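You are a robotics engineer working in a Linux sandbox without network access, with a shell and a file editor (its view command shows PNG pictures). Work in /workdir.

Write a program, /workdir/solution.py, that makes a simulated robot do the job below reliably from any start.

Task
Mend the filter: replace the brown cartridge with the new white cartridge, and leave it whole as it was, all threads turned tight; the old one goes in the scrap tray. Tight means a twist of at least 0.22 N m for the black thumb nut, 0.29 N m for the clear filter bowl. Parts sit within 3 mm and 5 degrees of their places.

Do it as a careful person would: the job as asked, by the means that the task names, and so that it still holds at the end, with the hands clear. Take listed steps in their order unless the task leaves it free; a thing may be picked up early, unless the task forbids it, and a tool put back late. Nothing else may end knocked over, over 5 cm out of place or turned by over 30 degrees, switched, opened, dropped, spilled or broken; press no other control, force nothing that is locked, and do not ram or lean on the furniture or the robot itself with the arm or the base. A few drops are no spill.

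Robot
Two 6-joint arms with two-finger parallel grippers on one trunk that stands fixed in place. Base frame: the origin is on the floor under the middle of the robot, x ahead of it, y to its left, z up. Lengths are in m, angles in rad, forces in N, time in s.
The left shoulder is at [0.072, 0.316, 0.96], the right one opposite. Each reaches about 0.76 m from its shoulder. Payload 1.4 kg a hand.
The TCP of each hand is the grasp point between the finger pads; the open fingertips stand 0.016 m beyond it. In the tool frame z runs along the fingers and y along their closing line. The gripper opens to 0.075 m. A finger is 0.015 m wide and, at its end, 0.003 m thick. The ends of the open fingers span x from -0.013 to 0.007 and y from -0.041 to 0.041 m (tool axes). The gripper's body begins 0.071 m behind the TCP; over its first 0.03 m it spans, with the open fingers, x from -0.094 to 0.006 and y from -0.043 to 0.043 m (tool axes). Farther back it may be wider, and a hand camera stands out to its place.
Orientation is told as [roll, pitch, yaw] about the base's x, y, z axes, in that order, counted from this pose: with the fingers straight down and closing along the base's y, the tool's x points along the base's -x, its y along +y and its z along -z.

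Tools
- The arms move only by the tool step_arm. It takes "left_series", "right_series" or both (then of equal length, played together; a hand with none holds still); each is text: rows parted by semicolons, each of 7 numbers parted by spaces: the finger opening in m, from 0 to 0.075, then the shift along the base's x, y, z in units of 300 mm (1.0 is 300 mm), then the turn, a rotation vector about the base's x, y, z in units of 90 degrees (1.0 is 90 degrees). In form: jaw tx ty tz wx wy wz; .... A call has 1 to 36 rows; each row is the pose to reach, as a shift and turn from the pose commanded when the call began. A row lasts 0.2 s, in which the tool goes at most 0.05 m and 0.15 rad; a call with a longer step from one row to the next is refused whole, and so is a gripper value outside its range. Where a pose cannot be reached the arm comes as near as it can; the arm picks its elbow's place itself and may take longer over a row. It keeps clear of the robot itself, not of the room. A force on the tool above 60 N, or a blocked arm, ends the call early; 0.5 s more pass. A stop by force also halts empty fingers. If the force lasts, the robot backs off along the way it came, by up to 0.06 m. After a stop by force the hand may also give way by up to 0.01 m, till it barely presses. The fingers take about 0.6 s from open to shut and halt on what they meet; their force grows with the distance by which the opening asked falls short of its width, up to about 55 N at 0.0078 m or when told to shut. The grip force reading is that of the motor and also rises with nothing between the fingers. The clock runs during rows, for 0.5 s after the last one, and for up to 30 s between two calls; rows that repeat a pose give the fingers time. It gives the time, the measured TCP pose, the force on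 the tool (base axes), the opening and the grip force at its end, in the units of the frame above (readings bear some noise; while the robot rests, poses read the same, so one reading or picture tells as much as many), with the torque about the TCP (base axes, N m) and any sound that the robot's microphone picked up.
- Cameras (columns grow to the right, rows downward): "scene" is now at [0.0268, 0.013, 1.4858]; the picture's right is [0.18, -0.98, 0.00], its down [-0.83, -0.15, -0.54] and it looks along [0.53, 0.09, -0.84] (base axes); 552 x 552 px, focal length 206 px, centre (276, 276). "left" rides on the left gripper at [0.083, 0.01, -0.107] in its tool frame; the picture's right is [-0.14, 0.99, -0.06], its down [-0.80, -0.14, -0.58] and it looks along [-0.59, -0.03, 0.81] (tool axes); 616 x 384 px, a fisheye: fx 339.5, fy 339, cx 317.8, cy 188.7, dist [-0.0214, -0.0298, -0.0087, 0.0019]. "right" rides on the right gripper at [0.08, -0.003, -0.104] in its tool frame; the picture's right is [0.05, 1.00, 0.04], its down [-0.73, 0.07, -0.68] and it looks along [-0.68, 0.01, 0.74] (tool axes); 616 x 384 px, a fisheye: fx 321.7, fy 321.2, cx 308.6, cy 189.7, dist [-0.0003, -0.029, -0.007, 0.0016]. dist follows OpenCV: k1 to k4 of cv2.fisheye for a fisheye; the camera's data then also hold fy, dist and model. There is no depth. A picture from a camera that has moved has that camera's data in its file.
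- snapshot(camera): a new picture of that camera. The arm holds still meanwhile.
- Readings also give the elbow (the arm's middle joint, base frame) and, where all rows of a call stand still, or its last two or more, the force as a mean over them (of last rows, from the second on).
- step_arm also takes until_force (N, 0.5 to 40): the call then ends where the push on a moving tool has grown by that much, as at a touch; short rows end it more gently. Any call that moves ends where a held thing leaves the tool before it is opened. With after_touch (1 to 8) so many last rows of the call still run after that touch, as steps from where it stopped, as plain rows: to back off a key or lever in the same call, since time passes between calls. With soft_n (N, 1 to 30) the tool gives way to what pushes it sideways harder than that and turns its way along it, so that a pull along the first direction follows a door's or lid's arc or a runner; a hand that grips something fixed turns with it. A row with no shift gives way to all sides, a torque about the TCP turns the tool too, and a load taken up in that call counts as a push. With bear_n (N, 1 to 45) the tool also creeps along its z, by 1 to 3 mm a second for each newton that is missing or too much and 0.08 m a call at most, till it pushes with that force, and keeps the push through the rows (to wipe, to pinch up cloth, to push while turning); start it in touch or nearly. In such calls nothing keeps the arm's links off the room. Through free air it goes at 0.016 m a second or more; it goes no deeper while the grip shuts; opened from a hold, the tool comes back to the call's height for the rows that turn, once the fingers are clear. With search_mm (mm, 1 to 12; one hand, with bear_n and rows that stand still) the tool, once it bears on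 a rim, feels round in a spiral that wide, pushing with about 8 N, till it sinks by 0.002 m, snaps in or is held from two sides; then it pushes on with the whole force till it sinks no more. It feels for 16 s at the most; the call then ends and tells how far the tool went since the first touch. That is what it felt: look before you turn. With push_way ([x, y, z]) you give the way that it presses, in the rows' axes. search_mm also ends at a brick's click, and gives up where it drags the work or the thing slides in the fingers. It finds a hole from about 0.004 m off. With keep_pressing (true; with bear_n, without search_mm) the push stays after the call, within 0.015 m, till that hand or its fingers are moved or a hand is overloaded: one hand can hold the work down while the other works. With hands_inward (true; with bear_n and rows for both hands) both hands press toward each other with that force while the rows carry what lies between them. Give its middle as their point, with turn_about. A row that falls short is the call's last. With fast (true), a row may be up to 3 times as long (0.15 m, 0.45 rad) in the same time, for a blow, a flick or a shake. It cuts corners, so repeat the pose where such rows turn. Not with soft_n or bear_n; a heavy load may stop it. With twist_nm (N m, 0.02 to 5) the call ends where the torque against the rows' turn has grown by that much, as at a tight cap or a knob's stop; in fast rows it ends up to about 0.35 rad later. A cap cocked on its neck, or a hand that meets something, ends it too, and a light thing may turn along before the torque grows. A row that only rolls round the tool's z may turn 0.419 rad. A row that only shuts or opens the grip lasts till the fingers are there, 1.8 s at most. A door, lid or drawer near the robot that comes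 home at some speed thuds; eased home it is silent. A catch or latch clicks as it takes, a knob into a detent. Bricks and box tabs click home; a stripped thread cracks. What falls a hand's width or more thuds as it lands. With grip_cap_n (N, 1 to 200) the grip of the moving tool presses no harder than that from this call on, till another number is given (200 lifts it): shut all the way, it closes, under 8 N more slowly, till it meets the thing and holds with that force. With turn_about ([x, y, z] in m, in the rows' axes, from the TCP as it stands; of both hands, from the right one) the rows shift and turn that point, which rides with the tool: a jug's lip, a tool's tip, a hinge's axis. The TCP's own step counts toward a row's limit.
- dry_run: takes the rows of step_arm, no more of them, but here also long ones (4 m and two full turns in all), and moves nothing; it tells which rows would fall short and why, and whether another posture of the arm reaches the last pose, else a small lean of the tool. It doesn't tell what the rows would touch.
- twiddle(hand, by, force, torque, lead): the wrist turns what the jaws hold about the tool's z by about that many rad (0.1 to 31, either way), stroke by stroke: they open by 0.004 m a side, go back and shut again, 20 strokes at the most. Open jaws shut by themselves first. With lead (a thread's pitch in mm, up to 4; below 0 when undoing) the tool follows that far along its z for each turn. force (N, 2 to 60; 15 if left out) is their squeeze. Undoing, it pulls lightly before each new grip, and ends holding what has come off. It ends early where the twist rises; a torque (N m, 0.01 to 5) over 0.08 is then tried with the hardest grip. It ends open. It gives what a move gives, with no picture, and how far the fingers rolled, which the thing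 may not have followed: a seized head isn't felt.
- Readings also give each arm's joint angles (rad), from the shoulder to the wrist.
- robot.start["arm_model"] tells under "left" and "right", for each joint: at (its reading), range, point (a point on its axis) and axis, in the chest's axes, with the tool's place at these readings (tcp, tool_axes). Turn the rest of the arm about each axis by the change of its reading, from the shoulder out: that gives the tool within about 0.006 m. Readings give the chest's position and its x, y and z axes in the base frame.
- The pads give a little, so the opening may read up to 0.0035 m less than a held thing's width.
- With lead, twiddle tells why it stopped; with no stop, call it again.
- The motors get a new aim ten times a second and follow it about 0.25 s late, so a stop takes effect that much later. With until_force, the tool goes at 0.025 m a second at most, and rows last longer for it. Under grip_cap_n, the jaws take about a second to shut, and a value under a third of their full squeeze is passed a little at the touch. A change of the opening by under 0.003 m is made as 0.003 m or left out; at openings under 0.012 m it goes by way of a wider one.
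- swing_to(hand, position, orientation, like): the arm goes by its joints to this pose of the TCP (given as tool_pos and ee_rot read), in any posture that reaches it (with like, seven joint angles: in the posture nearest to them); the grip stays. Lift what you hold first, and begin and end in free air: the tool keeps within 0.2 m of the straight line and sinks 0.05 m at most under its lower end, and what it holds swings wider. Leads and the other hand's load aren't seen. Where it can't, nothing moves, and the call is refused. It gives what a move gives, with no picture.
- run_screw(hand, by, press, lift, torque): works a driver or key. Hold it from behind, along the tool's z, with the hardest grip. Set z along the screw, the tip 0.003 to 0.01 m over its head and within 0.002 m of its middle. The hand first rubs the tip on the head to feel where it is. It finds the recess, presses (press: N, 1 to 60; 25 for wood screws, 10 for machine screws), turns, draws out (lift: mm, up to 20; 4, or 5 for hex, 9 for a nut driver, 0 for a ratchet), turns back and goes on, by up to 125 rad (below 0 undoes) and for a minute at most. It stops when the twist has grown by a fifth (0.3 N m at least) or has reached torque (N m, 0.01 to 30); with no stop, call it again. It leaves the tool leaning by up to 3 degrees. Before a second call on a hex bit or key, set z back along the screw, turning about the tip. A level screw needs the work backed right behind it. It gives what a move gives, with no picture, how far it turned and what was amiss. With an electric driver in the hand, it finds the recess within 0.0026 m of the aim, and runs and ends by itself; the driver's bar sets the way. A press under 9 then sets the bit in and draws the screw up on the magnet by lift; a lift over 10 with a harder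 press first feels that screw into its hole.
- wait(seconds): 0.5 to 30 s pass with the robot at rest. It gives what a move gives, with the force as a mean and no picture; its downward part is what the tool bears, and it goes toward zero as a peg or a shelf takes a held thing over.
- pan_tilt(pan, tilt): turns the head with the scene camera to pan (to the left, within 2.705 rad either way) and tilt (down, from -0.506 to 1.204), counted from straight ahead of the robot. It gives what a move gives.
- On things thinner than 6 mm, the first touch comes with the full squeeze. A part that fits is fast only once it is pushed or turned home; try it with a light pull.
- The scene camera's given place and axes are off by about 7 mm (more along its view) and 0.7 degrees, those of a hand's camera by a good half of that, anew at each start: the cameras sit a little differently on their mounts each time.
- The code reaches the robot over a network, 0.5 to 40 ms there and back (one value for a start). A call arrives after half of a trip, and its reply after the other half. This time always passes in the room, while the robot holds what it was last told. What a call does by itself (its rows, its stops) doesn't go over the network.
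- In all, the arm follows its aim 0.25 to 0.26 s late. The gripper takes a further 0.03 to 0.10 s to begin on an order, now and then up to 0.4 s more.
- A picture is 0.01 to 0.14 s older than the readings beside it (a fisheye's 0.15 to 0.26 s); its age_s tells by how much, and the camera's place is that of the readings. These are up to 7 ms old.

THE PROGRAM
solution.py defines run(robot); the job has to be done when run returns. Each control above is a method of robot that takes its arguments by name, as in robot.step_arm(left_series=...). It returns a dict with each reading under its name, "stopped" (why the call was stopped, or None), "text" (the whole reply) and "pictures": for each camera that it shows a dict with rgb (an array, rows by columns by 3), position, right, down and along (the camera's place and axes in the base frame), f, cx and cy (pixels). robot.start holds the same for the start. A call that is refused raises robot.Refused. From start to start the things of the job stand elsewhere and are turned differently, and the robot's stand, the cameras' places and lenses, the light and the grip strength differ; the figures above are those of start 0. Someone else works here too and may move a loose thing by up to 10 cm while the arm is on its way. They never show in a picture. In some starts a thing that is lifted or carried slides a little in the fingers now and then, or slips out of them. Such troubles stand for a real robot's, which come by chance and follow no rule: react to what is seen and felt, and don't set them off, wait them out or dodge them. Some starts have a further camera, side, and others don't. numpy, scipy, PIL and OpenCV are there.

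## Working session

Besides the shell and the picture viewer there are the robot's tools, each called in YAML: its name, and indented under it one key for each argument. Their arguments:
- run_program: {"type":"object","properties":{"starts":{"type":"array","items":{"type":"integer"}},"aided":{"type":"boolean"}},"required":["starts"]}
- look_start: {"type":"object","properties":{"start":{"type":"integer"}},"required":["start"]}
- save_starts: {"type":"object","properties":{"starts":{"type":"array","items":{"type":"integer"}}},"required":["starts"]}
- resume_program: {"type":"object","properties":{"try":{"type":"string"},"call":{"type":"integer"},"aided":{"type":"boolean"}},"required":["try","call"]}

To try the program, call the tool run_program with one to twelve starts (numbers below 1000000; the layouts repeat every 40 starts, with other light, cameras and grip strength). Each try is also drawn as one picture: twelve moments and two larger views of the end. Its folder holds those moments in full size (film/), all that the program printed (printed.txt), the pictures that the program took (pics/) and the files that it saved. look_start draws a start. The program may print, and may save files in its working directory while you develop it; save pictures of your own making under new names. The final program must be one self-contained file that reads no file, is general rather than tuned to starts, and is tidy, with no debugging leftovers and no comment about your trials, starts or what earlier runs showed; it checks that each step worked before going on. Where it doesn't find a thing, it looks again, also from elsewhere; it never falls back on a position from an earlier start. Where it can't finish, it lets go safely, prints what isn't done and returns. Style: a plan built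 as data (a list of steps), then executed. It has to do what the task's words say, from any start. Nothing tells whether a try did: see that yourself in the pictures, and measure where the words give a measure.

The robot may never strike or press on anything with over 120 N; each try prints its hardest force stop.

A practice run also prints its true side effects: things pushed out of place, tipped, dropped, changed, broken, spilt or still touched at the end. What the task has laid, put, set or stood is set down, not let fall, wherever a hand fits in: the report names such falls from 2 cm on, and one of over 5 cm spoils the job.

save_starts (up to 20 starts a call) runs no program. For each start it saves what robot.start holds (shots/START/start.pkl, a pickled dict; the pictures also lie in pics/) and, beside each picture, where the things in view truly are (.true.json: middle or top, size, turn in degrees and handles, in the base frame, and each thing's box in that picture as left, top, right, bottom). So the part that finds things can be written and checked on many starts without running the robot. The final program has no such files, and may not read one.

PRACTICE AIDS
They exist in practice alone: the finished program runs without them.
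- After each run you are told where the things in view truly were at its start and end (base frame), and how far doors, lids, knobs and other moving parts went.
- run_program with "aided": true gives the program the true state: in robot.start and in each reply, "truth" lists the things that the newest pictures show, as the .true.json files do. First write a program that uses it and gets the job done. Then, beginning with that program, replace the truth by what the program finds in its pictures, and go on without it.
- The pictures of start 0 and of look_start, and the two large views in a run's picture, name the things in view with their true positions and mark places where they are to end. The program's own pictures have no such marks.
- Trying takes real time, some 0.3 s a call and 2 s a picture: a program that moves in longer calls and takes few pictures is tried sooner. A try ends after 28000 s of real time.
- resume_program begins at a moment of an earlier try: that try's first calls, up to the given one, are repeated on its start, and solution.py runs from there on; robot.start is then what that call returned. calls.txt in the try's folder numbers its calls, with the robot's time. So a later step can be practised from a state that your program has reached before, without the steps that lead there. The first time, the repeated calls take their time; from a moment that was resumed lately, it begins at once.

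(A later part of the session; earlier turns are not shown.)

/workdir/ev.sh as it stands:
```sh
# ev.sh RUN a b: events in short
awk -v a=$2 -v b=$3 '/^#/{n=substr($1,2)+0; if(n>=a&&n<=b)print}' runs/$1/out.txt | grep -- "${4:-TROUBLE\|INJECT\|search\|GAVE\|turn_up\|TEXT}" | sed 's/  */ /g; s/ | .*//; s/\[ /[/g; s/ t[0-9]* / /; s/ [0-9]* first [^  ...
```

```bash
cd /workdir && cat src/g_room.py src/h_plan.py
```

```text
# --------------------------------------------------------------------------
# Keeping clear of things
# --------------------------------------------------------------------------

# Spheres (x, y, z, radius) that fill a finger, the rest of a hand, and the parts.
FINGER_SPHERES = np.array([[0.0, 0.002, 0.01, 0.007], [-0.003, 0.004, -0.01, 0.009], [-0.02, 0.004, -0.012, 0.009],
                           *([x, 0.008, -0.032, 0.012] for x in (-0.005, -0.037)),
                           *([x, 0.012, -0.057, 0.015] for x in (-0.008, -0.035, -0.062, -0.09))])
HAND_SPHERES = np.array([*([x, y, -0.08, 0.019] for x in (-0.01, -0.044, -0.078) for y in (-0.027, 0.0, 0.027)),
                         *([-0.044, 0.0, z, 0.033] for z in (-0.115, -0.145, -0.175)),
                         [0.02, 0.0, -0.124, 0.014], [0.055, 0.0, -0.124, 0.014]])
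CAMERA_SPHERE = [[0.0, 0.0, -0.013, 0.021]]
WRIST = np.array([-0.044, 0.0, -0.166])
CARTRIDGE_SPHERES = [[0, 0, 0.016, 0.022], [0, 0, 0.044, 0.023]]
PART_SPHERES = {
    "head": [*([x, y, 0.016, 0.018] for x in (-0.015, 0.015) for y in (-0.02, 0.02)),
             [0, 0, 0.08, 0.008], [0, 0, 0.106, 0.008]],
    "ports": [[side * x, 0, 0.0165, radius] for side in (1, -1) for x, radius in ((0.041, 0.018), (0.057, 0.014))],
    "old": CARTRIDGE_SPHERES,
    "new": CARTRIDGE_SPHERES,
    "nut": [[0, 0, 0.009, 0.015]],
    "bowl": [[0, 0, z, 0.032] for z in (0.022, 0.047, 0.073)],
}
ROOMY = 0.025  # a clearance that needs no thought
STRAIGHT_ELBOW = 0.38
PARKED = np.array([0.0, -0.7, 1.7, 0.57, 1.57, 0.0])  # high up, out of the scene camera's view of the table


def placed_spheres(pose, spheres):
    spheres = np.reshape(spheres, (-1, 4))
    return np.c_[apply(pose, spheres[:, :3]), spheres[:, 3]]


def part_spheres(belief, name):
    return placed_spheres(belief.pose(name), PART_SPHERES[name])


def arm_spheres(arm, joints, gap, held=()):
    """Those of the hand, then two for the wrist and six each for the forearm and the upper arm."""
    _, points, axes = arm.chain.links(joints)
    tool = arm.belief.tool(arm.side, None, joints)
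    fingers = [(FINGER_SPHERES + [0, gap / 2, 0, 0]) * [1, side, 1, 1] for side in (1, -1)]
    hand = np.vstack([*fingers, HAND_SPHERES, placed_spheres(arm.belief.mounts[arm.side], CAMERA_SPHERE), *held])
    wrist = apply(tool, WRIST)
    elbow = points[2] + 0.05 * np.cross(unit(points[3] - points[2]), axes[2])
    outward = unit(axes[4] * (axes[4] @ (points[4] - points[5])))
    links = [(wrist + 0.055 * outward, wrist + 0.085 * outward, 2), (points[3], elbow, 6), (points[2], points[1], 6)]
    return np.vstack([placed_spheres(tool, hand)] + [np.linspace([*a, 0.04], [*b, 0.04], n) for a, b, n in links])


def bulk(arm):
    return arm_spheres(arm, arm.joints, arm.gap)


def gap_between(spheres, others):
    return (norm(spheres[:, None, :3] - others[:, :3]) - spheres[:, 3:] - others[:, 3]).min()


def cover(picture, spheres):
    """Mark in a picture what some spheres hide."""
    spheres = placed_spheres(inverse(picture.pose), spheres)
    around = np.vstack([EYE, -EYE, unit(np.mgrid[-1:2:2, -1:2:2, -1:2:2].reshape(3, -1).T)])
    for *centre, radius in spheres[spheres[:, 2] > 2 * spheres[:, 3]]:
        pixels = picture.pixels(centre + around * (radius + 0.03 * centre[2]))
        cv2.fillConvexPoly(picture.covered, cv2.convexHull(pixels.astype(np.int32)), 1)


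class Obstacles:
    """All that one arm, with what it holds, has to keep clear of."""

    def __init__(self, rig, arm, ignore=()):
        belief, other = rig.belief, rig.other(arm)
        self.arm, self.bench, self.table = arm, rig.bench, belief.table
        self.bodies = [] if other in ignore else [bulk(other)]
        self.held = []
        for name in (name for name in SHAPES if name not in ignore):
            if name in belief.borne_by(arm.side):
                self.held.append(placed_spheres(inverse(arm.pose), part_spheres(belief, name)))
            else:
                self.bodies.append(part_spheres(belief, name))

    def clearances(self, joints, gap):
        """The arm's distance from each obstacle."""
        spheres, upper_arm = np.split(arm_spheres(self.arm, joints, gap, self.held), [-6])
        x, y, z, radius = spheres.T
        height = z - self.table
        blocks = [(-1, height),
                  (look_up(self.bench.from_tray, spheres) - 0.01, height - TRAY_RIM),
                  (look_up(self.bench.from_mat, spheres), height - MAT_TOP),
                  (look_up(self.bench.from_leaflet, spheres) + 0.25 * height - 0.01, height - LEAFLET_HEIGHT),
                  (look_up(self.bench.from_walls, spheres), -1),
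                  (np.maximum(x - PLATE[0], np.abs(y) - PLATE[1]) - 0.024, z - PLATE[2] - 0.023)]
        return np.array([(np.maximum(beside, above) - radius).min() for beside, above in blocks]
                        + [gap_between(spheres, body) for body in self.bodies] + [gap_between(spheres[:-8], upper_arm)])

    def strain(self, poses, gap):
        """How near some tool poses come to the joints' limits and to obstacles; 1 and more is too near."""
        worst, joints = 0.0, None
        for pose in poses:
            joints = self.arm.solve(pose, joints)
            if joints is None:
                return np.inf
            spare = np.r_[joints - self.arm.chain.low, self.arm.chain.high - joints, joints[2] - STRAIGHT_ELBOW]
            nearness = np.r_[1.2 - spare / 0.25, 1 - self.clearances(joints, gap)[1:] / ROOMY,
                             [0.9 - norm(joints - posture) for posture in self.arm.shunned]]
            worst = max(worst, norm(np.maximum(nearness, 0)) + 0.02 * joints[5] ** 2)
        return worst

    def route(self, goal):
        """Joint readings from where the arm is to a goal, lifted over or led around what stands between."""
        arm, stride = self.arm, 0.07 if self.held else 0.12
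        needed = np.minimum(ROOMY, np.minimum(*(self.clearances(end, arm.spread) for end in (arm.joints, goal))))
        routes = []
        for corners in self.detours(goal):
            path = [joints for a, b in zip(corners, corners[1:])
                    for joints in np.linspace(a, b, int(np.ceil(np.abs(b - a).max() / stride)) + 1)[1:]] or [goal]
            lack = max((needed - self.clearances(joints, arm.spread)).max() for joints in path)
            if lack < 0.003:
                return path
            routes.append((lack, path))
        lack, path = min(routes, key=lambda route: route[0])
        if lack > ROOMY - 0.005:
            raise Trouble(f"the {arm.side} arm finds no free way")
        return path

    def detours(self, goal):
        """The corners of ever higher ways, on which the arm's base turns all along, only last or only first."""
        ends = self.arm.joints, goal
        for lift in (0.0, 0.02, 0.05, 0.09, 0.14, 0.22):
            floor = min(self.arm.chain.forward(end)[2, 3] for end in ends) + lift
            first, last = (self.raised(end, floor) for end in ends)
            for by_way_of in (first, np.r_[first[0], last[1:]], np.r_[last[0], first[1:]]):
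                yield [ends[0], first, by_way_of, last, goal]

    def raised(self, joints, height):
        """The posture lifted to a height, with the tool tipped outward as far as it has to be."""
        pose, _, axes = self.arm.chain.links(joints)
        for pitch in np.arange(0, 1.2, 0.15) if height > pose[2, 3] else ():
            higher = self.arm.chain.solve(frame(turn(-pitch * axes[1]) @ pose[:3, :3], [*pose[:2, 3], height]), joints)
            if higher is not None and higher[2] > STRAIGHT_ELBOW:
                return higher
        return joints


def travel(rig, arm, pose):
    """Take a tool to a pose by a way that is clear, and come to rest."""
    arm.learn(rig.follow(arm, Obstacles(rig, arm).route(arm.stretch_to(pose)), rest=3))


def is_parked(arm):
    return np.abs(arm.joints - PARKED).max() < 0.1


def park(rig, arm):
    if not is_parked(arm):
        rig.follow(arm, Obstacles(rig, arm).route(PARKED))


# --------------------------------------------------------------------------
# Choosing grips and places
# --------------------------------------------------------------------------

# height: of the TCP over the part's foot; beyond: how far past the TCP the fingers hold it
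Grip = namedtuple("Grip", "height width opening force beyond", defaults=(0.0,))
GRIPS = {
    "head": Grip(0.105, 0.0548, OPEN, 40),
    "bowl": Grip(0.078, 0.0548, 0.072, 35),
    "nut": Grip(0.02, 0.0266, 0.044, 35, 0.011),
    "old": Grip(0.048, 0.0378, 0.062, 20),
    "new": Grip(0.046, 0.0378, 0.062, 20),
}
# length: from tight to free; squeeze: of the fingers while the part only has to run; torque: to tighten it with
Thread = namedtuple("Thread", "pitch length squeeze torque")
THREADS = {"nut": Thread(0.00125, 0.0078, 20, 0.52), "bowl": Thread(0.003, 0.009, 12, 0.65)}
GRIP_LINE = np.array([-0.003, 0.0, 0.0])  # the middle of the pads, from the TCP
SEATS = {"bowl": 0.0334, "nut": 0.1027, "old": 0.0446, "new": 0.0446}  # over the head's foot
PORT_OPENING = 0.036
FAR = 0.6  # from an arm's base; farther out, its hand has to be pitched too much for fine work
ROD_TIP = 0.1137
NUT_TOP = 0.118
STEEPEST = (-0.58, 0.8)  # how far a hand near the table can pitch either way
YAWS = np.linspace(-1.8, 1.8, 13)  # of a hand, from its arm's bearing


def grip_for(belief, name):
    """The whole filter is taken by its bowl, or by its nut while the bowl is off."""
    if name == "head" and belief.parents["bowl"] != "head":
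        return GRIPS["nut"]._replace(height=SEATS["nut"] + GRIPS["nut"].height)
    return GRIPS[name]


def grip_pose(point, yaw, pitch=0.0):
    axes = pointing(yaw, pitch)
    return frame(axes, point - axes @ GRIP_LINE)


def backed(pose, distance):
    return shifted(pose, -distance * pose[:3, 2])


def hand_on(belief, name, pose, yaw, pitch=0.0):
    """The grip on a part that has a pose, with the fingertips clear of the table."""
    grip = grip_for(belief, name)
    point = apply(pose, UP * (grip.height - grip.beyond) * belief.size)
    point[2] = max(point[2], belief.table + 0.0185 + 0.005 * abs(pitch) - grip.beyond)
    return backed(grip_pose(point, yaw, pitch), grip.beyond)


def lies(pose):
    return abs(pose[2, 2]) < 0.7


def resting(belief, name, rotation, spot):
    """The pose of a part that is turned any way and touches the ground under its middle."""
    rise, radius = abs(rotation[2, 2]), max(solid.radius for solid in SHAPES[name])
    height = length(name) / 2 * rise + radius * norm(rotation[:2, 2])
    return frame(rotation, spot + (UP * height - rotation[:, 2] * length(name) / 2) * belief.size)


def stretch(arm, points):
    return norm(points[..., :2] - arm.chain.base[:2])


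def bearing(arm, point):
    return heading(point[:2] - arm.chain.base[:2])


def slant_side(rig, head):
    """The side of the ports on which the right arm stands: 1 for their right, -1 for their left."""
    return np.sign(wrapped(bearing(rig.right, head[:3, 3]) - heading(head[:3, 0])))


def port_pose(rig, head):
    """The grip on the port along the head's x, leaning away so that the other hand can turn above it."""
    port = head[:3, 0]
    slant = turn(port * np.radians(30) * slant_side(rig, head)) @ UP
    axes = np.array([-port, np.cross(slant, port), -slant]).T @ turn([0, np.radians(20), 0])
    return frame(axes, apply(head, np.array([0.06, 0, 0.0165]) * rig.belief.size) - axes @ [-0.002, 0, 0.009])


def sweep(rig, head):
    """The yaws between which the left hand can turn over the head while the right one holds it."""
    middle = wrapped(heading(head[:3, 0]) + 1.78 * slant_side(rig, head))
    return middle - 0.9, min(middle + 0.9, bearing(rig.left, head[:3, 3]) + 1.8)


def easiest(choices, strain, what, drawback):
    """The choice with the least of both drawback and strain; the latter takes long to reckon."""
    drawbacks = [drawback(choice) for choice in choices] if callable(drawback) else drawback
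    least, best = 3.0, None
    for index in np.argsort(drawbacks, kind="stable"):
        if drawbacks[index] < least and (cost := np.hypot(drawbacks[index], strain(choices[index]))) < least:
            least, best = cost, choices[index]
    if best is None:
        raise Trouble(f"there is no room for {what}")
    return best


def short_of(wanted, values):
    return np.maximum(0.0, 1 - values / wanted)


def free_spots(rig, arm, margin):
    """Places on the bare table that a hand may reach from above."""
    spots = GRID[::3, ::3].reshape(-1, 2)
    spots = spots[(rig.bench.bare(spots) > margin) & (np.abs(stretch(arm, spots) - 0.37) < 0.14)]
    return np.c_[spots, np.full(len(spots), rig.belief.table)]


def holder_points(rig, head):
    """Points along the right arm when it holds the head."""
    tips, camera, wrist = apply(port_pose(rig, head), [[0, 0, 0], rig.belief.mounts["right"][:3, 3], WRIST])
    return [tips, camera, *np.linspace(wrist, rig.right.chain.base, 7)]


def parking_drawbacks(rig, spots, head, others):
    """How ill some places suit a loose part: it is to stand near the head, but clear of it and of other points."""
    def distance(points):
        return norm(spots[:, None, :2] - np.array(points)[:, :2]).min(1)

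    ports = apply(head, np.linspace([-0.05, 0, 0], [0.05, 0, 0], 5))
    return norm(np.stack([1.5 * short_of(0.15, look_up(rig.bench.from_edges, spots)),
                          1.5 * short_of(0.07, rig.bench.bare(spots)),
                          4 * short_of(0.1, look_up(rig.bench.from_walls, spots)),
                          3 * short_of(0.12, distance([head[:3, 3], *others])),
                          25 * short_of(0.072, distance([*ports, *others])),
                          np.maximum(0, stretch(rig.left, spots) - 0.48) / 0.04,
                          1.2 * np.maximum(0, unit(head[:3, 3] - spots) @ level(bearing(rig.right, head[:3, 3]))),
                          3 * norm(spots - head[:3, 3])], -1))


def choose_station(rig):
    """Where and how to stand the head so that both hands can work on it, with room for its parts beside it."""
    left, right = (Obstacles(rig, arm, [rig.other(arm), *SHAPES]) for arm in (rig.left, rig.right))
    bench, now, spots = rig.bench, rig.belief.point("head"), free_spots(rig, rig.left, 0.045)

    def drawback(head):
        spot, holder = head[:3, 3], holder_points(rig, head)
        for_nut = spots[parking_drawbacks(rig, spots, head, holder).argmin()]
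        return norm(np.r_[2 * short_of(0.11, look_up(bench.from_edges, spot)),
                          short_of(0.1, bench.bare(spot)),
                          4 * short_of(0.05, bench.bare(apply(head, [[-0.06, 0, 0], [0.06, 0, 0]])).min()),
                          3 * short_of(1.8, np.ptp(sweep(rig, head))),
                          max(0, stretch(rig.right, spot) - 0.6) / 0.1,
                          1.5 * max(0, parking_drawbacks(rig, spots, head, [*holder, for_nut]).min() - 0.6),
                          2 * norm(spot - now)])

    def strain(head):
        spot, hold, (first, last) = head[:3, 3], port_pose(rig, head), sweep(rig, head)
        turning = [grip_pose(spot + UP * 0.135, yaw) for yaw in np.linspace(first, last - 0.2, 5)]
        return np.hypot(right.strain([hold, backed(hold, 0.06)], PORT_OPENING),
                        left.strain(turning + [grip_pose(spot + UP * 0.21, last - 0.2)], OPEN))

    heads = [frame(turn(UP * (bearing(rig.right, spot) + lag)), spot)
             for spot in spots[stretch(rig.right, spots) < 0.71] for lag in (-2.05, -1.8, 1.8, 2.05)]
    return easiest(heads, strain, "working on the filter", drawback)


def parking_spots(rig, arm, name):
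    """Places for a loose part, and their drawbacks; the bowl leaves the best one to the nut."""
    belief = rig.belief
    head, spots = belief.pose("head"), free_spots(rig, arm, 0.04)
    others = [belief.middle(other) for other, parent in belief.parents.items() if parent == "table" and other != name]
    if name in THREADS:
        others += holder_points(rig, head)
    if name == "bowl" and belief.parents["nut"] == "head":
        others.append(choose_parking(rig, arm, "nut"))
    return spots, parking_drawbacks(rig, spots, head, others)


def choose_parking(rig, arm, name):
    belief, obstacles = rig.belief, Obstacles(rig, arm, [name])
    spots, drawbacks = parking_spots(rig, arm, name)

    def strain(spot):
        hands = [hand_on(belief, name, frame(EYE, spot), bearing(arm, spot) + yaw) for yaw in YAWS[2::4]]
        return min(obstacles.strain([hand, backed(hand, 0.06)], GRIPS[name].opening) for hand in hands)

    return easiest(spots, strain, f"setting the {TITLES[name]} down", drawbacks)


def turnings(arm, pose):
    """The hand's yaws, each with a first and a last pitch, that give a fallen part a quarter turn towards upright."""
    if lies(pose):
        return [(heading(pose[:3, 2]), *STEEPEST), (heading(-pose[:3, 2]), *STEEPEST[::-1])]
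    return [(bearing(arm, pose[:3, 3]) + yaw, *pitches) for yaw in YAWS[::2] for pitches in (STEEPEST, STEEPEST[::-1])]


def turning_strain(obstacles, name, pose, turning):
    hand = hand_on(obstacles.arm.belief, name, pose, *turning[:2])
    return obstacles.strain([hand, backed(hand, 0.05)], GRIPS[name].opening)


def choose_bed(rig, arm, name, rotation):
    """A pose in which to lay a held part that is tipped to a rotation, with room to go on turning it from there."""
    obstacles = Obstacles(rig, arm, [name])
    spots, drawbacks = (values[::3] for values in parking_spots(rig, arm, name))
    rotations = [turn(UP * angle) @ rotation for angle in np.arange(16) * np.pi / 8]

    def strain(bed):
        hand = carrying(arm, name, bed)
        laying = obstacles.strain([hand, backed(hand, 0.05), shifted(hand, UP * 0.025)], GRIPS[name].opening)
        if bed[2, 2] > UPRIGHT or laying == np.inf:
            return laying
        return np.hypot(laying, 2 * min(turning_strain(obstacles, name, bed, way) for way in turnings(arm, bed)))

    beds = [resting(rig.belief, name, each, spot) for spot in spots for each in rotations]
    return easiest(beds, strain, f"laying the {TITLES[name]} down", np.repeat(0.7 * drawbacks, len(rotations)))


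def over_head(belief, name, foot):
    return name != "head" and norm((foot - belief.point("head"))[:2]) < 0.02


def lift_needed(rig, name, foot):
    """How far a part with its foot at a point has to rise before it can go sideways."""
    if over_head(rig.belief, name, foot):
        return rig.belief.point("head", NUT_TOP if name == "bowl" else ROD_TIP)[2] + 0.012 - foot[2]
    return TRAY_RIM + 0.014 if look_up(rig.bench.from_tray, foot) < 0.02 else 0.018


def fit_for_work(name, pitch):
    """Whether a part can be fitted on the head by a hand that is pitched so against it."""
    return -0.12 < pitch < (0.12 if name in THREADS else 1.1)


def choose_grip(rig, arm, name, goal):
    """The yaw and pitch at which to take a part so that it can be brought to a goal as well."""
    belief, grip = rig.belief, grip_for(rig.belief, name)
    ends = [belief.pose(name), goal]

    @lru_cache(None)
    def strain_at(end, yaw, pitch):
        foot = ends[end][:3, 3]
        whole = "head" if over_head(belief, name, foot) else name
        hand = hand_on(belief, name, ends[end], bearing(arm, foot) + yaw, pitch)
        poses = [hand, backed(hand, 0.05), shifted(hand, UP * lift_needed(rig, name, foot))]
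        return Obstacles(rig, arm, [name, whole, *belief.borne_by(whole)]).strain(poses, grip.opening)

    def strain(choice):
        yaw, pitch = choice
        start, end = (heading(pose[:3, 0]) - bearing(arm, pose[:3, 3]) for pose in ends)
        later = [yaw + wrapped(end - start)] if name == "head" else YAWS
        return np.hypot(strain_at(0, yaw, pitch), min(2.0, *(strain_at(1, each, pitch) for each in later)))

    choices = [(yaw, pitch) for yaw in YAWS for pitch in 0.15 * np.arange(-3, 7)]
    drawbacks = [1.5 * max(pitch, 0) + 0.9 * (not fit_for_work(name, pitch)) for _, pitch in choices]
    yaw, pitch = easiest(choices, strain, f"taking the {TITLES[name]}", drawbacks)
    return bearing(arm, belief.point(name)) + yaw, pitch


def carrying(arm, name, pose, yaw=None):
    """The tool pose that brings a held part to a pose, or to the same turned so that the hand has a yaw."""
    tool = pose @ inverse(arm.belief.pose(name)) @ arm.pose
    return tool if yaw is None else spun(tool, pose[:3, 3], yaw - yaw_of(tool))


def choose_yaw(rig, arm, name, goal):
    """The hand's yaw for bringing a held part to a goal; only for the head is it not free."""
    belief, foot = rig.belief, goal[:3, 3]
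    if name == "head":
        return None
    obstacles = Obstacles(rig, arm, ["head", *belief.borne_by("head")] if over_head(belief, name, foot) else [])

    def strain(yaw):
        hand = carrying(arm, name, goal, yaw)
        return obstacles.strain([shifted(hand, UP * (lift_needed(rig, name, foot) + 0.01)), backed(hand, 0.05)],
                                GRIPS[name].opening)

    yaws = bearing(arm, foot) + YAWS
    return easiest(yaws, strain, f"placing the {TITLES[name]}", 0.1 * np.abs(yaws - yaw_of(arm.pose)))
```

```bash
cd /workdir && cat src/i_look.py src/j_carry.py
```

```text
# --------------------------------------------------------------------------
# Looking
# --------------------------------------------------------------------------

SURE, FOUND, PLAUSIBLE = 0.55, 0.42, 0.35  # the share of a part's edges that a picture has to bear out

# Spreads of a part's pose: shift, lean and yaw.
ROUGHLY = np.array([0.02, 0.02, 0.0, 0.0, 0.0, 0.15])
NUDGED = np.array([0.003, 0.003, 0.0, 0.0, 0.0, 0.03])
RAISED = np.array([0.0, 0.0, 0.002, 0.0, 0.0, 0.0])
LEANING = np.array([0.0, 0.0, 0.004, 0.15, 0.15, 0.0])
GRIPPED = np.array([0.001, 0.002, 0.001, 0.01, 0.01, 0.03])
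SLID = np.array([0.003, 0.001, 0.005, 0.01, 0.06, 0.06])

# Views of a part: the hand's yaw from its arm's bearing, its pitch and its distance.
SEARCH_VIEWS = [(0.0, 0.3, 0.19), (0.8, 0.3, 0.24), (-0.8, 0.3, 0.24)]
STUDY_VIEWS = [(0.8, 0.2, 0.15), (-0.8, 0.2, 0.15), (0.0, 0.7, 0.13)]
CLOSE_VIEW, TRAY_VIEW, ROD_VIEW = (0.4, 0.55, 0.11), (0.0, 0.4, 0.21), (-0.3, 0.7, 0.17)
OVERVIEWS = [(0.0, 1.05), (0.25, 0.95), (-0.25, 0.95), (0.0, 1.2)]  # the scene camera's pan and tilt


def take_picture(rig, arm):
    belief = rig.belief
    picture = Picture(rig.robot.snapshot(camera=arm.side)["pictures"][arm.side])
    arm.pictures += 1
    if arm.pictures <= 2:
        belief.adopt(fit_outline(belief, picture, arm.side, []))
    picture.pose = belief.camera(arm.side)
    picture.covered |= hand_mask(picture, inverse(belief.mount(arm.side)), arm.gap, 3)
    cover(picture, bulk(rig.other(arm)))
    return picture


def take_overview(rig):
    pan, tilt = OVERVIEWS[rig.overviews % len(OVERVIEWS)]
    rig.overviews += 1
    rig.call("pan_tilt", pan=pan, tilt=tilt)
    rig.call("wait", seconds=0.5)
    picture = Picture(rig.robot.snapshot(camera="scene")["pictures"]["scene"])
    cover(picture, np.vstack([bulk(rig.left), bulk(rig.right)]))
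    return picture


def recognise(belief, picture, side, name):
    """Fit a part with all that it bears; where it is not as expected, allow that it has strayed."""
    names, parent = [name, *belief.borne_by(name)], belief.parents[name]
    fit = fit_outline(belief, picture, side, names)
    for sunk in np.arange(0, 0.04, 0.012) if parent == side else [0.0]:
        if fit.score >= SURE:
            break
        doubting = deepcopy(belief)
        doubting.mean[belief.slots[name][:3]] -= sunk * belief.pose(side)[2, :3]
        doubting.loosen(name, {"table": 4 * NUDGED, "head": RAISED, side: SLID}.get(parent, 0.0))
        for each in belief.chains:
            doubting.loosen((each, "play"), ARM_ERRORS["play"][1])
        strayed = fit_outline(doubting, picture, side, names)
        fit = strayed if merit(strayed) > merit(fit) + 0.07 else fit
    if fit.score > PLAUSIBLE:
        belief.adopt(fit)
    return fit.score > PLAUSIBLE


def missing(rig, arm, *names):
    """Take a picture and tell which of these parts it does not show about where they should be."""
    picture = take_picture(rig, arm)
    return [name for name in names if not recognise(rig.belief, picture, arm.side, name)]


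def check(rig, arm, *names):
    absent = missing(rig, arm, *names)
    if absent:
        rig.lost.update(absent)
        raise Trouble(f"the {TITLES[absent[0]]} is not where it should be")


def check_from_both_sides(rig, arm, *names):
    """The other hand's view adds depth, but may well be barred."""
    check(rig, arm, *names)
    missing(rig, rig.other(arm), *names)


def face(rig, arm, point, view):
    """Bring a hand's camera to a view of a point, or as near to that view as there is room for."""
    obstacles = Obstacles(rig, arm)
    arm.jaw = arm.jaw if arm.part else OPEN

    def pose(change):
        yaw, pitch, distance = np.add(view, np.multiply(change, [1, 1, 0.06]))
        axes = pointing(bearing(arm, point) + yaw, pitch)
        return frame(axes, point - axes @ [0.035 - 0.44 * distance, 0, distance])  # just past the fingertips

    changes = [(more_yaw, more_pitch, farther) for more_yaw in YAWS for more_pitch in np.arange(-0.6, 0.7, 0.15)
               for farther in (0, 1, 2)]
    change = easiest(changes, lambda each: 2 * obstacles.strain([pose(each)], arm.spread), "looking", norm)
    travel(rig, arm, pose(change))


def locate_tray(rig, arm):
    for _ in range(3):
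        face(rig, arm, np.r_[rig.bench.tray, rig.belief.table], TRAY_VIEW)
        if rig.bench.follow_tray(take_picture(rig, arm), rig.belief.table):
            return
    raise Trouble("the views of the scrap tray do not agree")


def likely_places(rig, picture, name):
    """Where a picture has a part's colours, away from the parts that are accounted for."""
    belief, picture = rig.belief, deepcopy(picture)
    for other in set(SHAPES) - {name, *belief.borne_by(name)}:
        cover(picture, part_spheres(belief, other))
    likely = (distance_to(rig.bench.top) < 0.03) & (rig.bench.from_leaflet > 0)
    finder, height = {"head": (filter_places, 0.0), "nut": (nut_places, 0.01),
                      "bowl": (cap_places, 0.025)}.get(name, (cap_places, 0.045))
    return finder(picture, belief.table + height, likely)


def guesses(rig, picture, name):
    """The parents, poses and spreads that a lost part may have."""
    belief, last = rig.belief, rig.belief.middle(name)[:2]
    places = [last] + [place for place in likely_places(rig, picture, name) if norm(place - last) > 0.03]
    if name == "head":
        for place in places + [last + 0.07 * level(angle)[:2] for angle in np.arange(6) * np.pi / 3]:
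            yield "table", [*place, 0, 0, 0, belief.get(name)[5]], ROUGHLY
        yield "table", [*last, 0.005, 0, 0, belief.get(name)[5]], ROUGHLY + LEANING
        return
    if norm(last - belief.point("head")[:2]) < 0.05:
        height = SEATS[name] + (THREADS[name].length if name in THREADS else 0.0)
        yield "head", [0, 0, height, 0, 0, 0], NUDGED / 3 + RAISED
    leans = [np.zeros(2)] + [np.pi / 2 * level(angle)[:2] for angle in np.arange(0, 6.2, np.pi / 6)] + [[np.pi, 0]]
    for lean in leans if name in THREADS else leans[:7]:  # a cartridge's two ends are alike
        for place in places:
            pose = resting(belief, name, turn([*lean, 0]), np.r_[place, rig.bench.floor(place)])
            yield "table", [*pose[:3, 3], *lean, 0], ROUGHLY + (LEANING if lies(pose) else RAISED)


def with_ports(belief, picture, side):
    """The best fit of the whole filter over all the ways that its ports may point."""
    def turned(angle):
        trial = deepcopy(belief)
        trial.reset("head", belief.get("head")[5] + angle, 0.1, [5])
        return trial

    def score(trial):
        outline = Outline(trial, picture, side, ["ports"], trial.mean)
        return outline.refine(trial, trial.mean, (3, 2, 1.5, 1)).score if outline.worth.sum() > 10 else 0.0

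    best = max(map(turned, np.radians(np.arange(-90, 90, 10))), key=score)
    return fit_outline(best, picture, side, ["head", *belief.borne_by("head")])


def has_room(bench, belief, name):
    others = set(SHAPES) - {name, *belief.borne_by(name)}
    gaps = [gap_between(part_spheres(belief, name), part_spheres(belief, other)) for other in others]
    return min(gaps, default=0) > -0.02 and look_up(bench.from_walls, belief.middle(name)) > 0


def glassiness(belief, picture, side):
    """How much greyer the table looks through the bowl's glass than beside it."""
    pose = inverse(belief.camera(side)) @ belief.pose("bowl")
    axis = apply(pose, np.outer(np.linspace(0.03, 0.085, 12), UP))
    aside = unit(np.cross(axis[-1] - axis[0], axis))
    inner, outer = (np.vstack([axis + aside * radius, axis - aside * radius]) for radius in (0.021, 0.035))
    clear = cast({"bowl": pose}, unit(inner))[1] == NOTHING
    inner, outer = picture.pixels(inner[None]), picture.pixels(outer[None])
    clear = clear & picture.shows(outer) & (sample(picture.covered, inner) + sample(picture.covered, outer) == 0)
    return np.mean(clear * np.clip((sample(picture.tone, inner) - sample(picture.tone, outer)) @ BLUENESS, -0.15, 0.15))


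def with_glass(belief, picture, side):
    """The fit of a lying bowl with its glass on the likelier end of its collar."""
    flipped, (_, _, height, *lean, yaw) = deepcopy(belief), belief.get("bowl")
    flipped.put("bowl", "table", [*belief.point("bowl", SHAPES["bowl"][0].high)[:2], height, *np.negative(lean), yaw],
                NUDGED + LEANING / 3)
    return fit_outline(max(belief, flipped, key=lambda each: glassiness(each, picture, side)), picture, side, ["bowl"])


def search(rig, arm, name):
    """Take a picture, believe the guess about a part that it bears out best, and tell whether one will do."""
    belief, picture, side = rig.belief, take_picture(rig, arm), arm.side
    picture.covered = cv2.dilate(picture.covered, np.ones((7, 7)))
    names = [name, *(each for each in belief.borne_by(name) if each != "ports")]
    best, to_beat = None, FOUND
    for parent, six, spread in guesses(rig, picture, name):
        trial = deepcopy(belief)
        trial.put(name, parent, six, spread)
        fit = fit_outline(trial, picture, side, names, tries=2)
        trial.adopt(fit)
        if merit(fit) > to_beat and (parent == "head" or has_room(rig.bench, trial, name)):
            best, to_beat = trial, merit(fit) + 0.02
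            if name == "head" and merit(fit) > SURE:
                break
    if best:
        belief.adopt(best)
        belief.parents[name] = best.parents[name]
        if name == "head":
            belief.adopt(with_ports(belief, picture, side))
        if name == "bowl" and lies(belief.pose(name)):
            belief.adopt(with_glass(belief, picture, side))
    return best is not None


def haunts(rig, arm, name):
    """Points and views for seeking a part: where it was, then wherever the scene camera hints at it."""
    last = rig.belief.middle(name)
    for view in SEARCH_VIEWS:
        yield last, view
    park(rig, arm)
    for place in likely_places(rig, take_overview(rig), name):
        yield np.r_[place, last[2]], SEARCH_VIEWS[0]


def find(rig, arm, name):
    """Seek a part till two views agree on where it is."""
    for point, view in haunts(rig, arm, name):
        face(rig, arm, point, view)
        if search(rig, arm, name):
            found = rig.belief.middle(name)
            if name != "head":
                face(rig, arm, found, CLOSE_VIEW)
            if name == "head" or search(rig, arm, name) and norm(rig.belief.middle(name) - found) < 0.03:
                rig.lost.discard(name)
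                return
    raise Trouble(f"the {TITLES[name]} is not to be found")


def study(rig, arm):
    """See the filter from several sides, which shows how the arm's readings are off."""
    if "head" in rig.lost:
        find(rig, arm, "head")
    for view in STUDY_VIEWS:
        face(rig, arm, rig.belief.middle("head"), view)
        check(rig, arm, "head")


# --------------------------------------------------------------------------
# Picking up and setting down
# --------------------------------------------------------------------------

FILTER_WEIGHT = 7.0


def holds(arm, name):
    width = grip_for(arm.belief, name).width * arm.belief.size
    return abs(arm.gap - width) < 0.004 and arm.jaw < arm.gap - 0.0005


def holds_port(rig):
    return rig.right.jaw == 0 and not rig.right.part and 0.02 < rig.right.gap / rig.belief.size < 0.028


def close_on(rig, arm, name):
    belief = rig.belief
    if name == "head" and not belief.has_home:
        belief.mark_home()
    rig.set_jaw(arm, 0.0, GRIPS[name].force)
    if not holds(arm, name):
        rig.lost.add(name)
        raise Trouble(f"the {TITLES[name]} is not between the fingers")
    belief.hang(name, arm.side)
    belief.loosen(name, GRIPPED)
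    arm.burden = PULL * FILTER_WEIGHT * (name == "head")


def note_standing(belief, name, floor):
    belief.hang(name, "table")
    belief.reset(name, [floor, 0, 0], [0.002 * (name != "head"), 0, 0], [2, 3, 4])
    belief.loosen(name, NUDGED)


def check_grip(rig, arm, name, *others):
    """See how a part sits in the fingers by now, and make up for how far it has sunk."""
    belief, before = rig.belief, rig.belief.point(name)
    if not holds(arm, name):
        raise Trouble(f"the {TITLES[name]} has slipped out")
    belief.loosen(name, SLID / 10)
    check(rig, arm, name, *others)
    foot = belief.point(name)
    sunk, floor = before[2] - foot[2], rig.bench.floor(foot)
    if sunk > 0.018 and foot[2] < belief.table + floor + 0.005:
        note_standing(belief, name, floor)
        raise Trouble(f"the {TITLES[name]} has slid down through the fingers")
    if sunk > 0.006:
        rig.reach(arm, shifted(arm.pose, UP * sunk), stride=0.012)


def straddle(rig, arm, name, yaw, pitch=0.0):
    """Bring the open fingers around a part."""
    belief = rig.belief
    whole = "head" if belief.parents[name] == "head" else name
    look = check if belief.upright(name) else missing  # a fallen part may show only its end

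    def seen_grip():
        look(rig, arm, whole)
        hand = hand_on(belief, name, belief.pose(name), yaw, pitch)
        if norm(offset(planned, hand)[:3]) > 0.015:
            rig.lost.add(whole)
            raise Trouble(f"the {TITLES[whole]} has moved")
        return hand

    planned = hand_on(belief, name, belief.pose(name), yaw, pitch)
    arm.jaw = max(arm.jaw, GRIPS[name].opening)
    travel(rig, arm, backed(planned, 0.05))
    hand, arm.jaw = seen_grip(), GRIPS[name].opening
    if norm(offset(planned, hand)[:3]) > 0.004:
        rig.reach(arm, backed(hand, 0.045))
        hand = seen_grip()
    rig.reach(arm, hand, 0.002, 0.015)
    hand = seen_grip()
    if norm(offset(arm.pose, hand)[:3]) > 0.002:
        rig.reach(arm, hand, 0.0015)


def lift(rig, arm, name):
    belief, foot = rig.belief, rig.belief.point(name)
    pose, height = arm.pose, lift_needed(rig, name, foot)
    if over_head(belief, name, foot):
        pose = carrying(arm, name, frame(EYE, [*belief.point("head")[:2], foot[2]]), yaw_of(pose))
    if height > 0.003:
        rig.reach(arm, shifted(pose, UP * height), 0.0025, 0.012)


def take(rig, arm, name, goal):
    """Have a part in the hand and free of what it sat on, in a grip that will do at the goal."""
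    if arm.part != name:
        straddle(rig, arm, name, *choose_grip(rig, arm, name, goal))
        close_on(rig, arm, name)
    lift(rig, arm, name)
    check_grip(rig, arm, name)


def bring_over(rig, arm, name, goal, spare=0.0):
    """Carry a part to where it can be lowered to its goal, and tell the hand's yaw."""
    yaw, height = choose_yaw(rig, arm, name, goal), lift_needed(rig, name, goal[:3, 3]) + spare
    travel(rig, arm, carrying(arm, name, shifted(goal, UP * height), yaw))
    return yaw


def lower(rig, arm, name, goal, yaw):
    """Lower a part towards its goal till something bears it, and tell how far over the goal that is."""
    while arm.burden.any():
        arm.burden = np.maximum(arm.burden - 3 * PULL, 0)
        rig.glide(arm, carrying(arm, name, goal, yaw), 0.004)
    for depth in (0.005, 0.01, 0.015, 0.02, 0.025):
        rig.glide(arm, carrying(arm, name, shifted(goal, -UP * depth), yaw), 0.006, rest=2)
        height = rig.belief.point(name)[2] - goal[2, 3]
        if height + depth > 0.003:
            return height
    raise Trouble(f"nothing bears the {TITLES[name]}")


def release(rig, arm, opening):
    """Open the fingers and draw them back from whatever is between them."""
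    arm.burden = NO_LOAD
    rig.relax(arm)
    spheres = placed_spheres(inverse(arm.pose), np.vstack([part_spheres(rig.belief, name) for name in SHAPES]))
    depths = [0.7 * radius - z for x, y, z, radius in spheres if abs(x + 0.02) < 0.04 and abs(y) < 0.03 and z > -0.06]
    clear = backed(arm.pose, 0.03 + max([0.02, *depths]))
    rig.set_jaw(arm, opening)
    rig.glide(arm, clear, 0.015, rest=3)


def set_down(rig, arm, name, goal, yaw):
    """Stand a part that hovers over its goal on it."""
    belief = rig.belief
    check_grip(rig, arm, name)
    rig.reach(arm, carrying(arm, name, shifted(goal, UP * 0.008), yaw), stride=0.015)
    if lower(rig, arm, name, goal, yaw) > 0.007:
        belief.loosen(name, 2 * SLID)
        check(rig, arm, name)
    if belief.point(name)[2] - goal[2, 3] > 0.007:
        rig.bench.bar(goal[:3, 3])
        raise Trouble(f"something lies where the {TITLES[name]} is to stand")
    note_standing(belief, name, goal[2, 3] - belief.table)
    release(rig, arm, GRIPS[name].opening)
    check(rig, arm, name)


def slide(arm):
    """How far the held part is from where the fingers were to take it."""
    return norm(arm.belief.point(arm.part, grip_for(arm.belief, arm.part).height) - apply(arm.pose, GRIP_LINE))


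def shift_part(rig, arm, name, goal):
    """Stand a part on the table at a goal, or right where it is if it hangs by the fingertips."""
    take(rig, arm, name, goal)
    belief, foot = rig.belief, rig.belief.point(name)
    if slide(arm) > 0.018 and rig.bench.bare(foot) > 0.03 and not over_head(belief, name, foot):
        goal = frame(turn(UP * heading(belief.pose(name)[:3, 0])), foot)
    goal = shifted(goal, UP * (belief.table - goal[2, 3]))
    set_down(rig, arm, name, goal, bring_over(rig, arm, name, goal))


def take_for_fitting(rig, arm, name, goal):
    """Take a part that is to go on the head; if it sits ill in the hand, set it down and take it anew."""
    take(rig, arm, name, goal)
    if slide(arm) > 0.2 * GRIPS[name].width or not fit_for_work(name, rig.belief.get(name)[4]):
        shift_part(rig, arm, name, frame(EYE, choose_parking(rig, arm, name)))
        take(rig, arm, name, goal)


def lose(rig, name):
    """Note that a part has left the hand, and is to be sought under it."""
    belief = rig.belief
    belief.put(name, "table", [*belief.middle(name)[:2], 0, 0, 0, heading(belief.pose(name)[:3, 0])], ROUGHLY)
    rig.lost.add(name)


def lay_down(rig, arm, tip=0.0):
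    """Lay what a hand holds on the bare table by feel, pitched by an angle about the fingers' closing line."""
    belief, name = rig.belief, arm.part
    lift(rig, arm, name)
    rotation = turn(-tip * arm.pose[:3, 1]) @ belief.pose(name)[:3, :3]
    if name == "head":
        bed = resting(belief, name, rotation, rig.station[:3, 3])
    else:
        bed = choose_bed(rig, arm, name, rotation)
    travel(rig, arm, carrying(arm, name, shifted(bed, UP * 0.025)))
    lower(rig, arm, name, bed, None)
    lose(rig, name)
    release(rig, arm, GRIPS[name].opening)


def turn_up(rig, arm, name, reluctance):
    """Give a fallen part a quarter turn towards upright, or else, reluctantly, bring it to where that can be done."""
    pose, obstacles = rig.belief.pose(name), Obstacles(rig, arm, [name])
    ways = turnings(arm, pose)
    ways += [(yaw, pitch, pitch) for yaw, _, _ in ways for pitch in (-0.5, -0.25, 0.0, 0.4)]
    yaw, first, last = easiest(ways, lambda way: turning_strain(obstacles, name, pose, way),
                               f"standing the {TITLES[name]} up", lambda way: reluctance * (way[1] == way[2]))
    straddle(rig, arm, name, yaw, first)
    close_on(rig, arm, name)
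    lay_down(rig, arm, last - first)


def let_go_of_head(rig):
    if holds_port(rig):
        release(rig, rig.right, PORT_OPENING)
        rig.belief.loosen("head", NUDGED)
        check(rig, rig.right, "head")
        rig.glide(rig.right, backed(rig.right.pose, 0.03))


def recover(rig, arm, name):
    """Find a part if it is lost, and stand it up if it has fallen over; the other arm makes room for that."""
    belief = rig.belief
    if name != "head" and (name in rig.lost or not belief.upright(name)):
        let_go_of_head(rig)
        park(rig, rig.other(arm))
    for count in range(6):
        if arm.part == name and (name in rig.lost or not belief.upright(name)):
            lay_down(rig, arm)
        if name in rig.lost:
            find(rig, arm, name)
        if belief.upright(name):
            return
        turn_up(rig, arm, name, 1.0 + 0.3 * count)
    raise Trouble(f"the {TITLES[name]} does not stay upright")


def on_head(belief, height):
    return frame(EYE, belief.point("head", height))


def centre_over_head(rig, arm, name, height, yaw, within):
    """Hold a part at a height on the head's axis, as both hands' cameras see it."""
    belief = rig.belief
    for slack in (0.0003, 0.0006, 0.0009, 0.0011, 0.0013):
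        rig.reach(arm, carrying(arm, name, on_head(belief, height), yaw), within, 0.012)
        check_from_both_sides(rig, arm, name, "head")
        if norm((belief.point(name) - belief.point("head"))[:2]) < within + slack:
            return
    raise Trouble(f"the {TITLES[name]} does not come over the middle of the head")
```

```bash
cd /workdir && cat src/e_arm.py && cat st.py && ls runs/042_start104 | head -40 && cat runs/042_start104/printed.txt | tail -20
```

```text
# --------------------------------------------------------------------------
# Moving the soft arms
# --------------------------------------------------------------------------

TRAIL = np.array([0.0055, 0.018, 0.014, 0.010, 0.011, 0.0115])  # friction keeps a joint so far behind its aim
STIFFNESS = np.array([80.0, 80.0, 80.0, 10.0, 10.0, 10.0])
NEGLIGIBLE = np.array([0.0015, 0.0015, 0.002, 0.002, 0.003, 0.005])
SLUGGISH = np.array([0.0, 0.0, 0.0, 0.5, 0.5, 0.5])  # the wrist follows later, by so much of a row
MOST_ROWS = 36
HARDEST = 200  # a cap on the grip that leaves it its whole force
ROW_UNITS = np.repeat([0.3, np.pi / 2], 3)
NO_LOAD = np.zeros(6)
PULL = np.r_[UP, 0, 0, 0]  # a load of one newton upward


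class Arm:
    """One arm: its readings, what it was last told, and the aims that take it along a path."""

    def __init__(self, start, side, belief):
        self.side, self.belief, self.chain = side, belief, belief.chains[side]
        self.joints = np.array(start[f"{side}_joint angles"])[JOINTS]
        self.sense, self.bias, self.trail = np.zeros(6), np.zeros(6), TRAIL.copy()
        self.read(start)
        self.aim, self.jaw = self.joints, self.gap
        self.burden, self.pictures = NO_LOAD, 0
        self.shunned = []  # postures in which the present step has met trouble
        belief.mounts[side] = inverse(self.chain.forward(self.joints)) @ Picture(start["pictures"][side]).pose

    def read(self, reply):
        rotation = Rotation.from_euler("xyz", reply[f"{self.side}_ee_rot"]).as_matrix() @ FINGERS_DOWN
        joints = np.array(reply[f"{self.side}_joint angles"])[JOINTS]
        weights = np.repeat([4.0, 1.0], 3)  # of the pose's readings against the joints'
        error = weights * offset(self.chain.forward(joints), frame(rotation, reply[f"{self.side}_tool_pos"]))
        slope = weights[:, None] * self.chain.jacobian(joints)
        self.pass_through(joints + np.linalg.solve(slope.T @ slope + np.eye(6), slope.T @ error))
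        self.gap = float(np.clip(reply[f"{self.side}_finger_gap"], 0, OPEN))
        self.belief.moved(self.side, Posture(self.joints, self.sense, self.gap))

    def pass_through(self, joints):
        self.sense = np.clip(self.sense + (joints - self.joints) / 0.003, -1, 1)
        self.joints = joints

    @property
    def pose(self):
        return self.belief.tool(self.side)

    @property
    def spread(self):
        """How wide the fingers are, or are about to be."""
        return max(self.gap, self.jaw)

    @property
    def part(self):
        """The part in this hand, or None."""
        return next(iter(self.belief.borne_by(self.side)), None)

    @property
    def tip(self):
        """The foot of that part, or else the TCP, in the tool's axes."""
        return apply(inverse(self.pose), self.belief.point(self.part)) if self.part else np.zeros(3)

    def solve(self, pose, near=None):
        """The readings at which the tool would truly be at a pose, or None."""
        joints = self.chain.solve(pose, near)
        for _ in range(2):
            if joints is not None:
                sense = np.clip(self.sense + (joints - self.joints) / 0.003, -1, 1)
                error = inverse(self.belief.tool(self.side, None, joints, sense)) @ self.chain.forward(joints)
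                joints = self.chain.solve(pose @ error, joints)
        return joints

    def stretch_to(self, pose, near=None):
        """The same, with the tool tipped outward about its tip where the arm is at the end of its reach."""
        tip = apply(pose, self.tip)
        for angle in np.arange(0, 0.16, 0.015):
            joints = self.solve(spun(pose, tip, angle, unit(np.cross(tip - self.chain.base, UP))), near)
            if joints is not None and joints[3] < self.chain.high[3] - 0.04:
                return joints
        raise Trouble(f"the {self.side} hand cannot reach {np.round(tip, 3)}")

    def path(self, poses):
        path = [self.joints]
        for pose in poses:
            path.append(self.stretch_to(pose, path[-1]))
        return path[1:]

    def give(self, joints, load):
        """How far the joints give while the tool exerts a force and a torque."""
        return self.chain.jacobian(joints).T @ load / STIFFNESS

    def aims(self, path, load=NO_LOAD):
        """Aims that lead the joints along a path, against their friction and a load."""
        aims, at = [], self.joints
        for joints, following in zip(path, path[1:] + path[-1:]):
            driven = np.abs(joints - at) > NEGLIGIBLE
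            lead = self.bias + driven * np.sign(joints - at) * self.trail + SLUGGISH * (following - joints)
            aims.append(joints + lead + self.give(joints, load + self.burden))
            at = np.where(driven, joints, at)
        return aims

    def learn(self, sense):
        """Take from a move through free air how far the joints trail, and what a load adds."""
        surprise = self.aim - self.joints - self.bias - sense * self.trail - self.give(self.joints, self.burden)
        if self.burden.any():
            per_newton = self.give(self.joints, PULL) * np.abs(sense)
            more = 0.7 * surprise @ per_newton / (per_newton @ per_newton + 1e-5)
            self.burden = PULL * np.clip(self.burden[2] + more, 2, 14)
            surprise = surprise - more * per_newton
        surprise = np.clip(surprise, -0.01, 0.01) * np.abs(sense)
        self.bias += 0.25 * surprise
        self.trail = np.clip(self.trail + 0.15 * surprise * sense, 0.4 * TRAIL, 1.8 * TRAIL)


class Rig:
    """The robot with both arms; every reply updates their readings."""

    def __init__(self, robot):
        self.robot = robot
        self.belief = Belief({side: Chain(robot.start, side) for side in ("left", "right")})
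        self.left, self.right = (Arm(robot.start, side, self.belief) for side in ("left", "right"))
        self.reply = robot.start
        self.bench = self.station = None
        self.lost, self.overviews = {"head", "new"}, 0

    def other(self, arm):
        return self.right if arm is self.left else self.left

    def call(self, control, **arguments):
        try:
            self.reply = getattr(self.robot, control)(**arguments)
        except self.robot.Refused as refusal:
            raise Trouble(f"{control} was refused: {refusal}") from refusal
        self.left.read(self.reply)
        self.right.read(self.reply)
        return self.reply

    def play(self, arm, aims, jaws=None, **options):
        """Give an arm its aims and finger openings, cut into rows that are short enough."""
        aims = np.clip(aims, arm.chain.low + 0.01, arm.chain.high - 0.01)
        poses, rows = [arm.chain.forward(aim) for aim in (arm.aim, *aims)], []
        for start, end, jaw in zip(poses, poses[1:], jaws or [arm.jaw] * len(aims)):
            way = offset(start, end) / (3 if options.get("fast") else 1)
            count = int(max(norm(way[:3]) / 0.048, norm(way[3:]) / 0.147)) + 1
            rows += [(jaw, between(start, end, (k + 1) / count)) for k in range(count)]
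        arm.jaw = rows[-1][0]
        self.send(arm, poses[0], rows, options)
        arm.aim = aims[-1]

    def send(self, arm, start, rows, options, second_chance=True):
        series = ";".join(" ".join(f"{value:.6f}" for value in (jaw, *offset(start, pose) / ROW_UNITS))
                          for jaw, pose in rows[:MOST_ROWS])
        reply = self.call("step_arm", **{f"{arm.side}_series": series}, **options)
        short = re.search(r"out of reach.*?row (\d+)", reply["text"])
        if reply["stopped"]:
            self.halt(arm)
            raise Trouble(reply["stopped"])
        if short:
            self.halt(arm)
            if not second_chance:
                raise Trouble(f"the {arm.side} arm has fallen short")
            self.send(arm, arm.chain.forward(arm.aim), rows[int(short[1]) - 1:], options, False)
        elif rows[MOST_ROWS:]:
            self.send(arm, rows[MOST_ROWS - 1][1], rows[MOST_ROWS:], options)

    def halt(self, arm):
        """Tell an arm to be where it is, so that its aim is known again."""
        position, orientation, like = (self.reply[f"{arm.side}_{reading}"]
                                       for reading in ("tool_pos", "ee_rot", "joint angles"))
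        arm.aim = arm.joints
        self.call("swing_to", hand=arm.side, position=position, orientation=orientation, like=like)

    def follow(self, arm, path, load=NO_LOAD, rest=0):
        """Take an arm along a path of joint readings; tell which way each joint was driven last."""
        aims = arm.aims(path, load)
        for joints in path[:-1]:
            arm.pass_through(joints)
        self.play(arm, aims + aims[-1:] * rest)
        return np.round((aims[-1] - path[-1] - arm.bias - arm.give(path[-1], load + arm.burden)) / arm.trail)

    def glide(self, arm, pose, stride=0.03, load=NO_LOAD, rest=0):
        """Take a tool straight to a pose, so far in each row."""
        start = arm.pose
        way = offset(start, pose)
        count = int(max(norm(way[:3]) / stride, norm(way[3:]) / 0.12)) + 1
        return self.follow(arm, arm.path([between(start, pose, (k + 1) / count) for k in range(count)]), load, rest)

    def reach(self, arm, pose, within=0.004, stride=0.03):
        """Go through free air to a pose, come to rest, and correct what friction has left."""
        for count in range(6):
            arm.learn(self.glide(arm, pose, stride, rest=3))
            miss = norm((apply(pose, arm.tip) - apply(arm.pose, arm.tip)) * [1, 1, 0.4])
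            if miss < within + 0.00015 * count:
                return
            if count > 1 and miss > within + 0.007:
                raise Trouble(f"something is in the {arm.side} hand's way")

    def relax(self, arm, load=NO_LOAD):
        """Have an arm that touches something exert no more than a load."""
        self.follow(arm, [arm.joints], load)

    def set_jaw(self, arm, gap, force=HARDEST):
        self.play(arm, [arm.aim], [min(gap, OPEN)], grip_cap_n=force)


from dev import *
import dev
class Fake:
    class Refused(Exception): pass
def state(f):
    n,d,A,g,st,step,b=pickle.load(open(f,'rb'));robot=Fake();robot.start=st;rig=Rig(robot)
    d['postures']={k:Posture(*v) for k,v in d['postures'].items()};vars(rig.belief).update(d);vars(rig).update(g)
    for a,v in zip((rig.left,rig.right),A): vars(a).update(v)
    if b: rig.bench=Bench.__new__(Bench);vars(rig.bench).update({k:(v.astype('float32') if getattr(v,'dtype',0)==np.float16 else v) for k,v in b.items()})
    return rig
calls.txt
film
film.png
fit0007.jpg
fit0009.jpg
fit0011.jpg
fit0013.jpg
fit0017.jpg
fit0019.jpg
fit0022.jpg
fit0024.jpg
fit0033.jpg
fit0035.jpg
fit0037.jpg
fit0039.jpg
fit0042.jpg
fit0044.jpg
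fit0046.jpg
fit0048.jpg
fit0050.jpg
fit0056.jpg
fit0058.jpg
fit0060.jpg
fit0062.jpg
fit0067.jpg
fit0072.jpg
fit0077.jpg
fit0082.jpg
fit0088.jpg
fit0090.jpg
fit0096.jpg
fit0098.jpg
fit0100.jpg
fit0102.jpg
fit0107.jpg
fit0112.jpg
fit0117.jpg
fit0122.jpg
fit0127.jpg
fit0132.jpg
```

```bash
cd /workdir && ls runs/042_start104 | grep -v '^fit' | tr '\n' ' '; echo; ./ev.sh runs/042_start104 225 275 "" 220 | head -70; cat lg.py | head -30
```

```text
calls.txt film film.png log.pkl out.txt pics printed.txt s0.pkl s1.pkl s10.pkl s2.pkl s3.pkl s4.pkl s5.pkl s6.pkl s7.pkl s8.pkl s9.pkl solution.py x246.pkl x255.pkl x264.pkl x273.pkl x282.pkl x291.pkl 
import sys
from lib0 import load
import numpy as np
L=[x for x in load(sys.argv[1]) if x[0]!='note'];side=sys.argv[2]
for i in range(int(sys.argv[3]),min(len(L),int(sys.argv[4])+1)):
    n,kw,d=L[i]
    if side+'_tool_pos' in d:
        rows=kw.get(side+'_series','').split(';')
        print(i,n,'t%.1f'%d['t'],len(rows),d[side+'_tool_pos'],d[side+'_ee_rot'],'F',d[side+'_contact_force'],'gap',d[side+'_finger_gap'],d[side+'_gripper_force'],np.round(np.array(rows[-1].split()[1:4],float)*300,1))
    else: print(i,n,kw)awk: fatal: cannot open file `runs/runs/042_start104/out.txt' for reading: No such file or directory
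```

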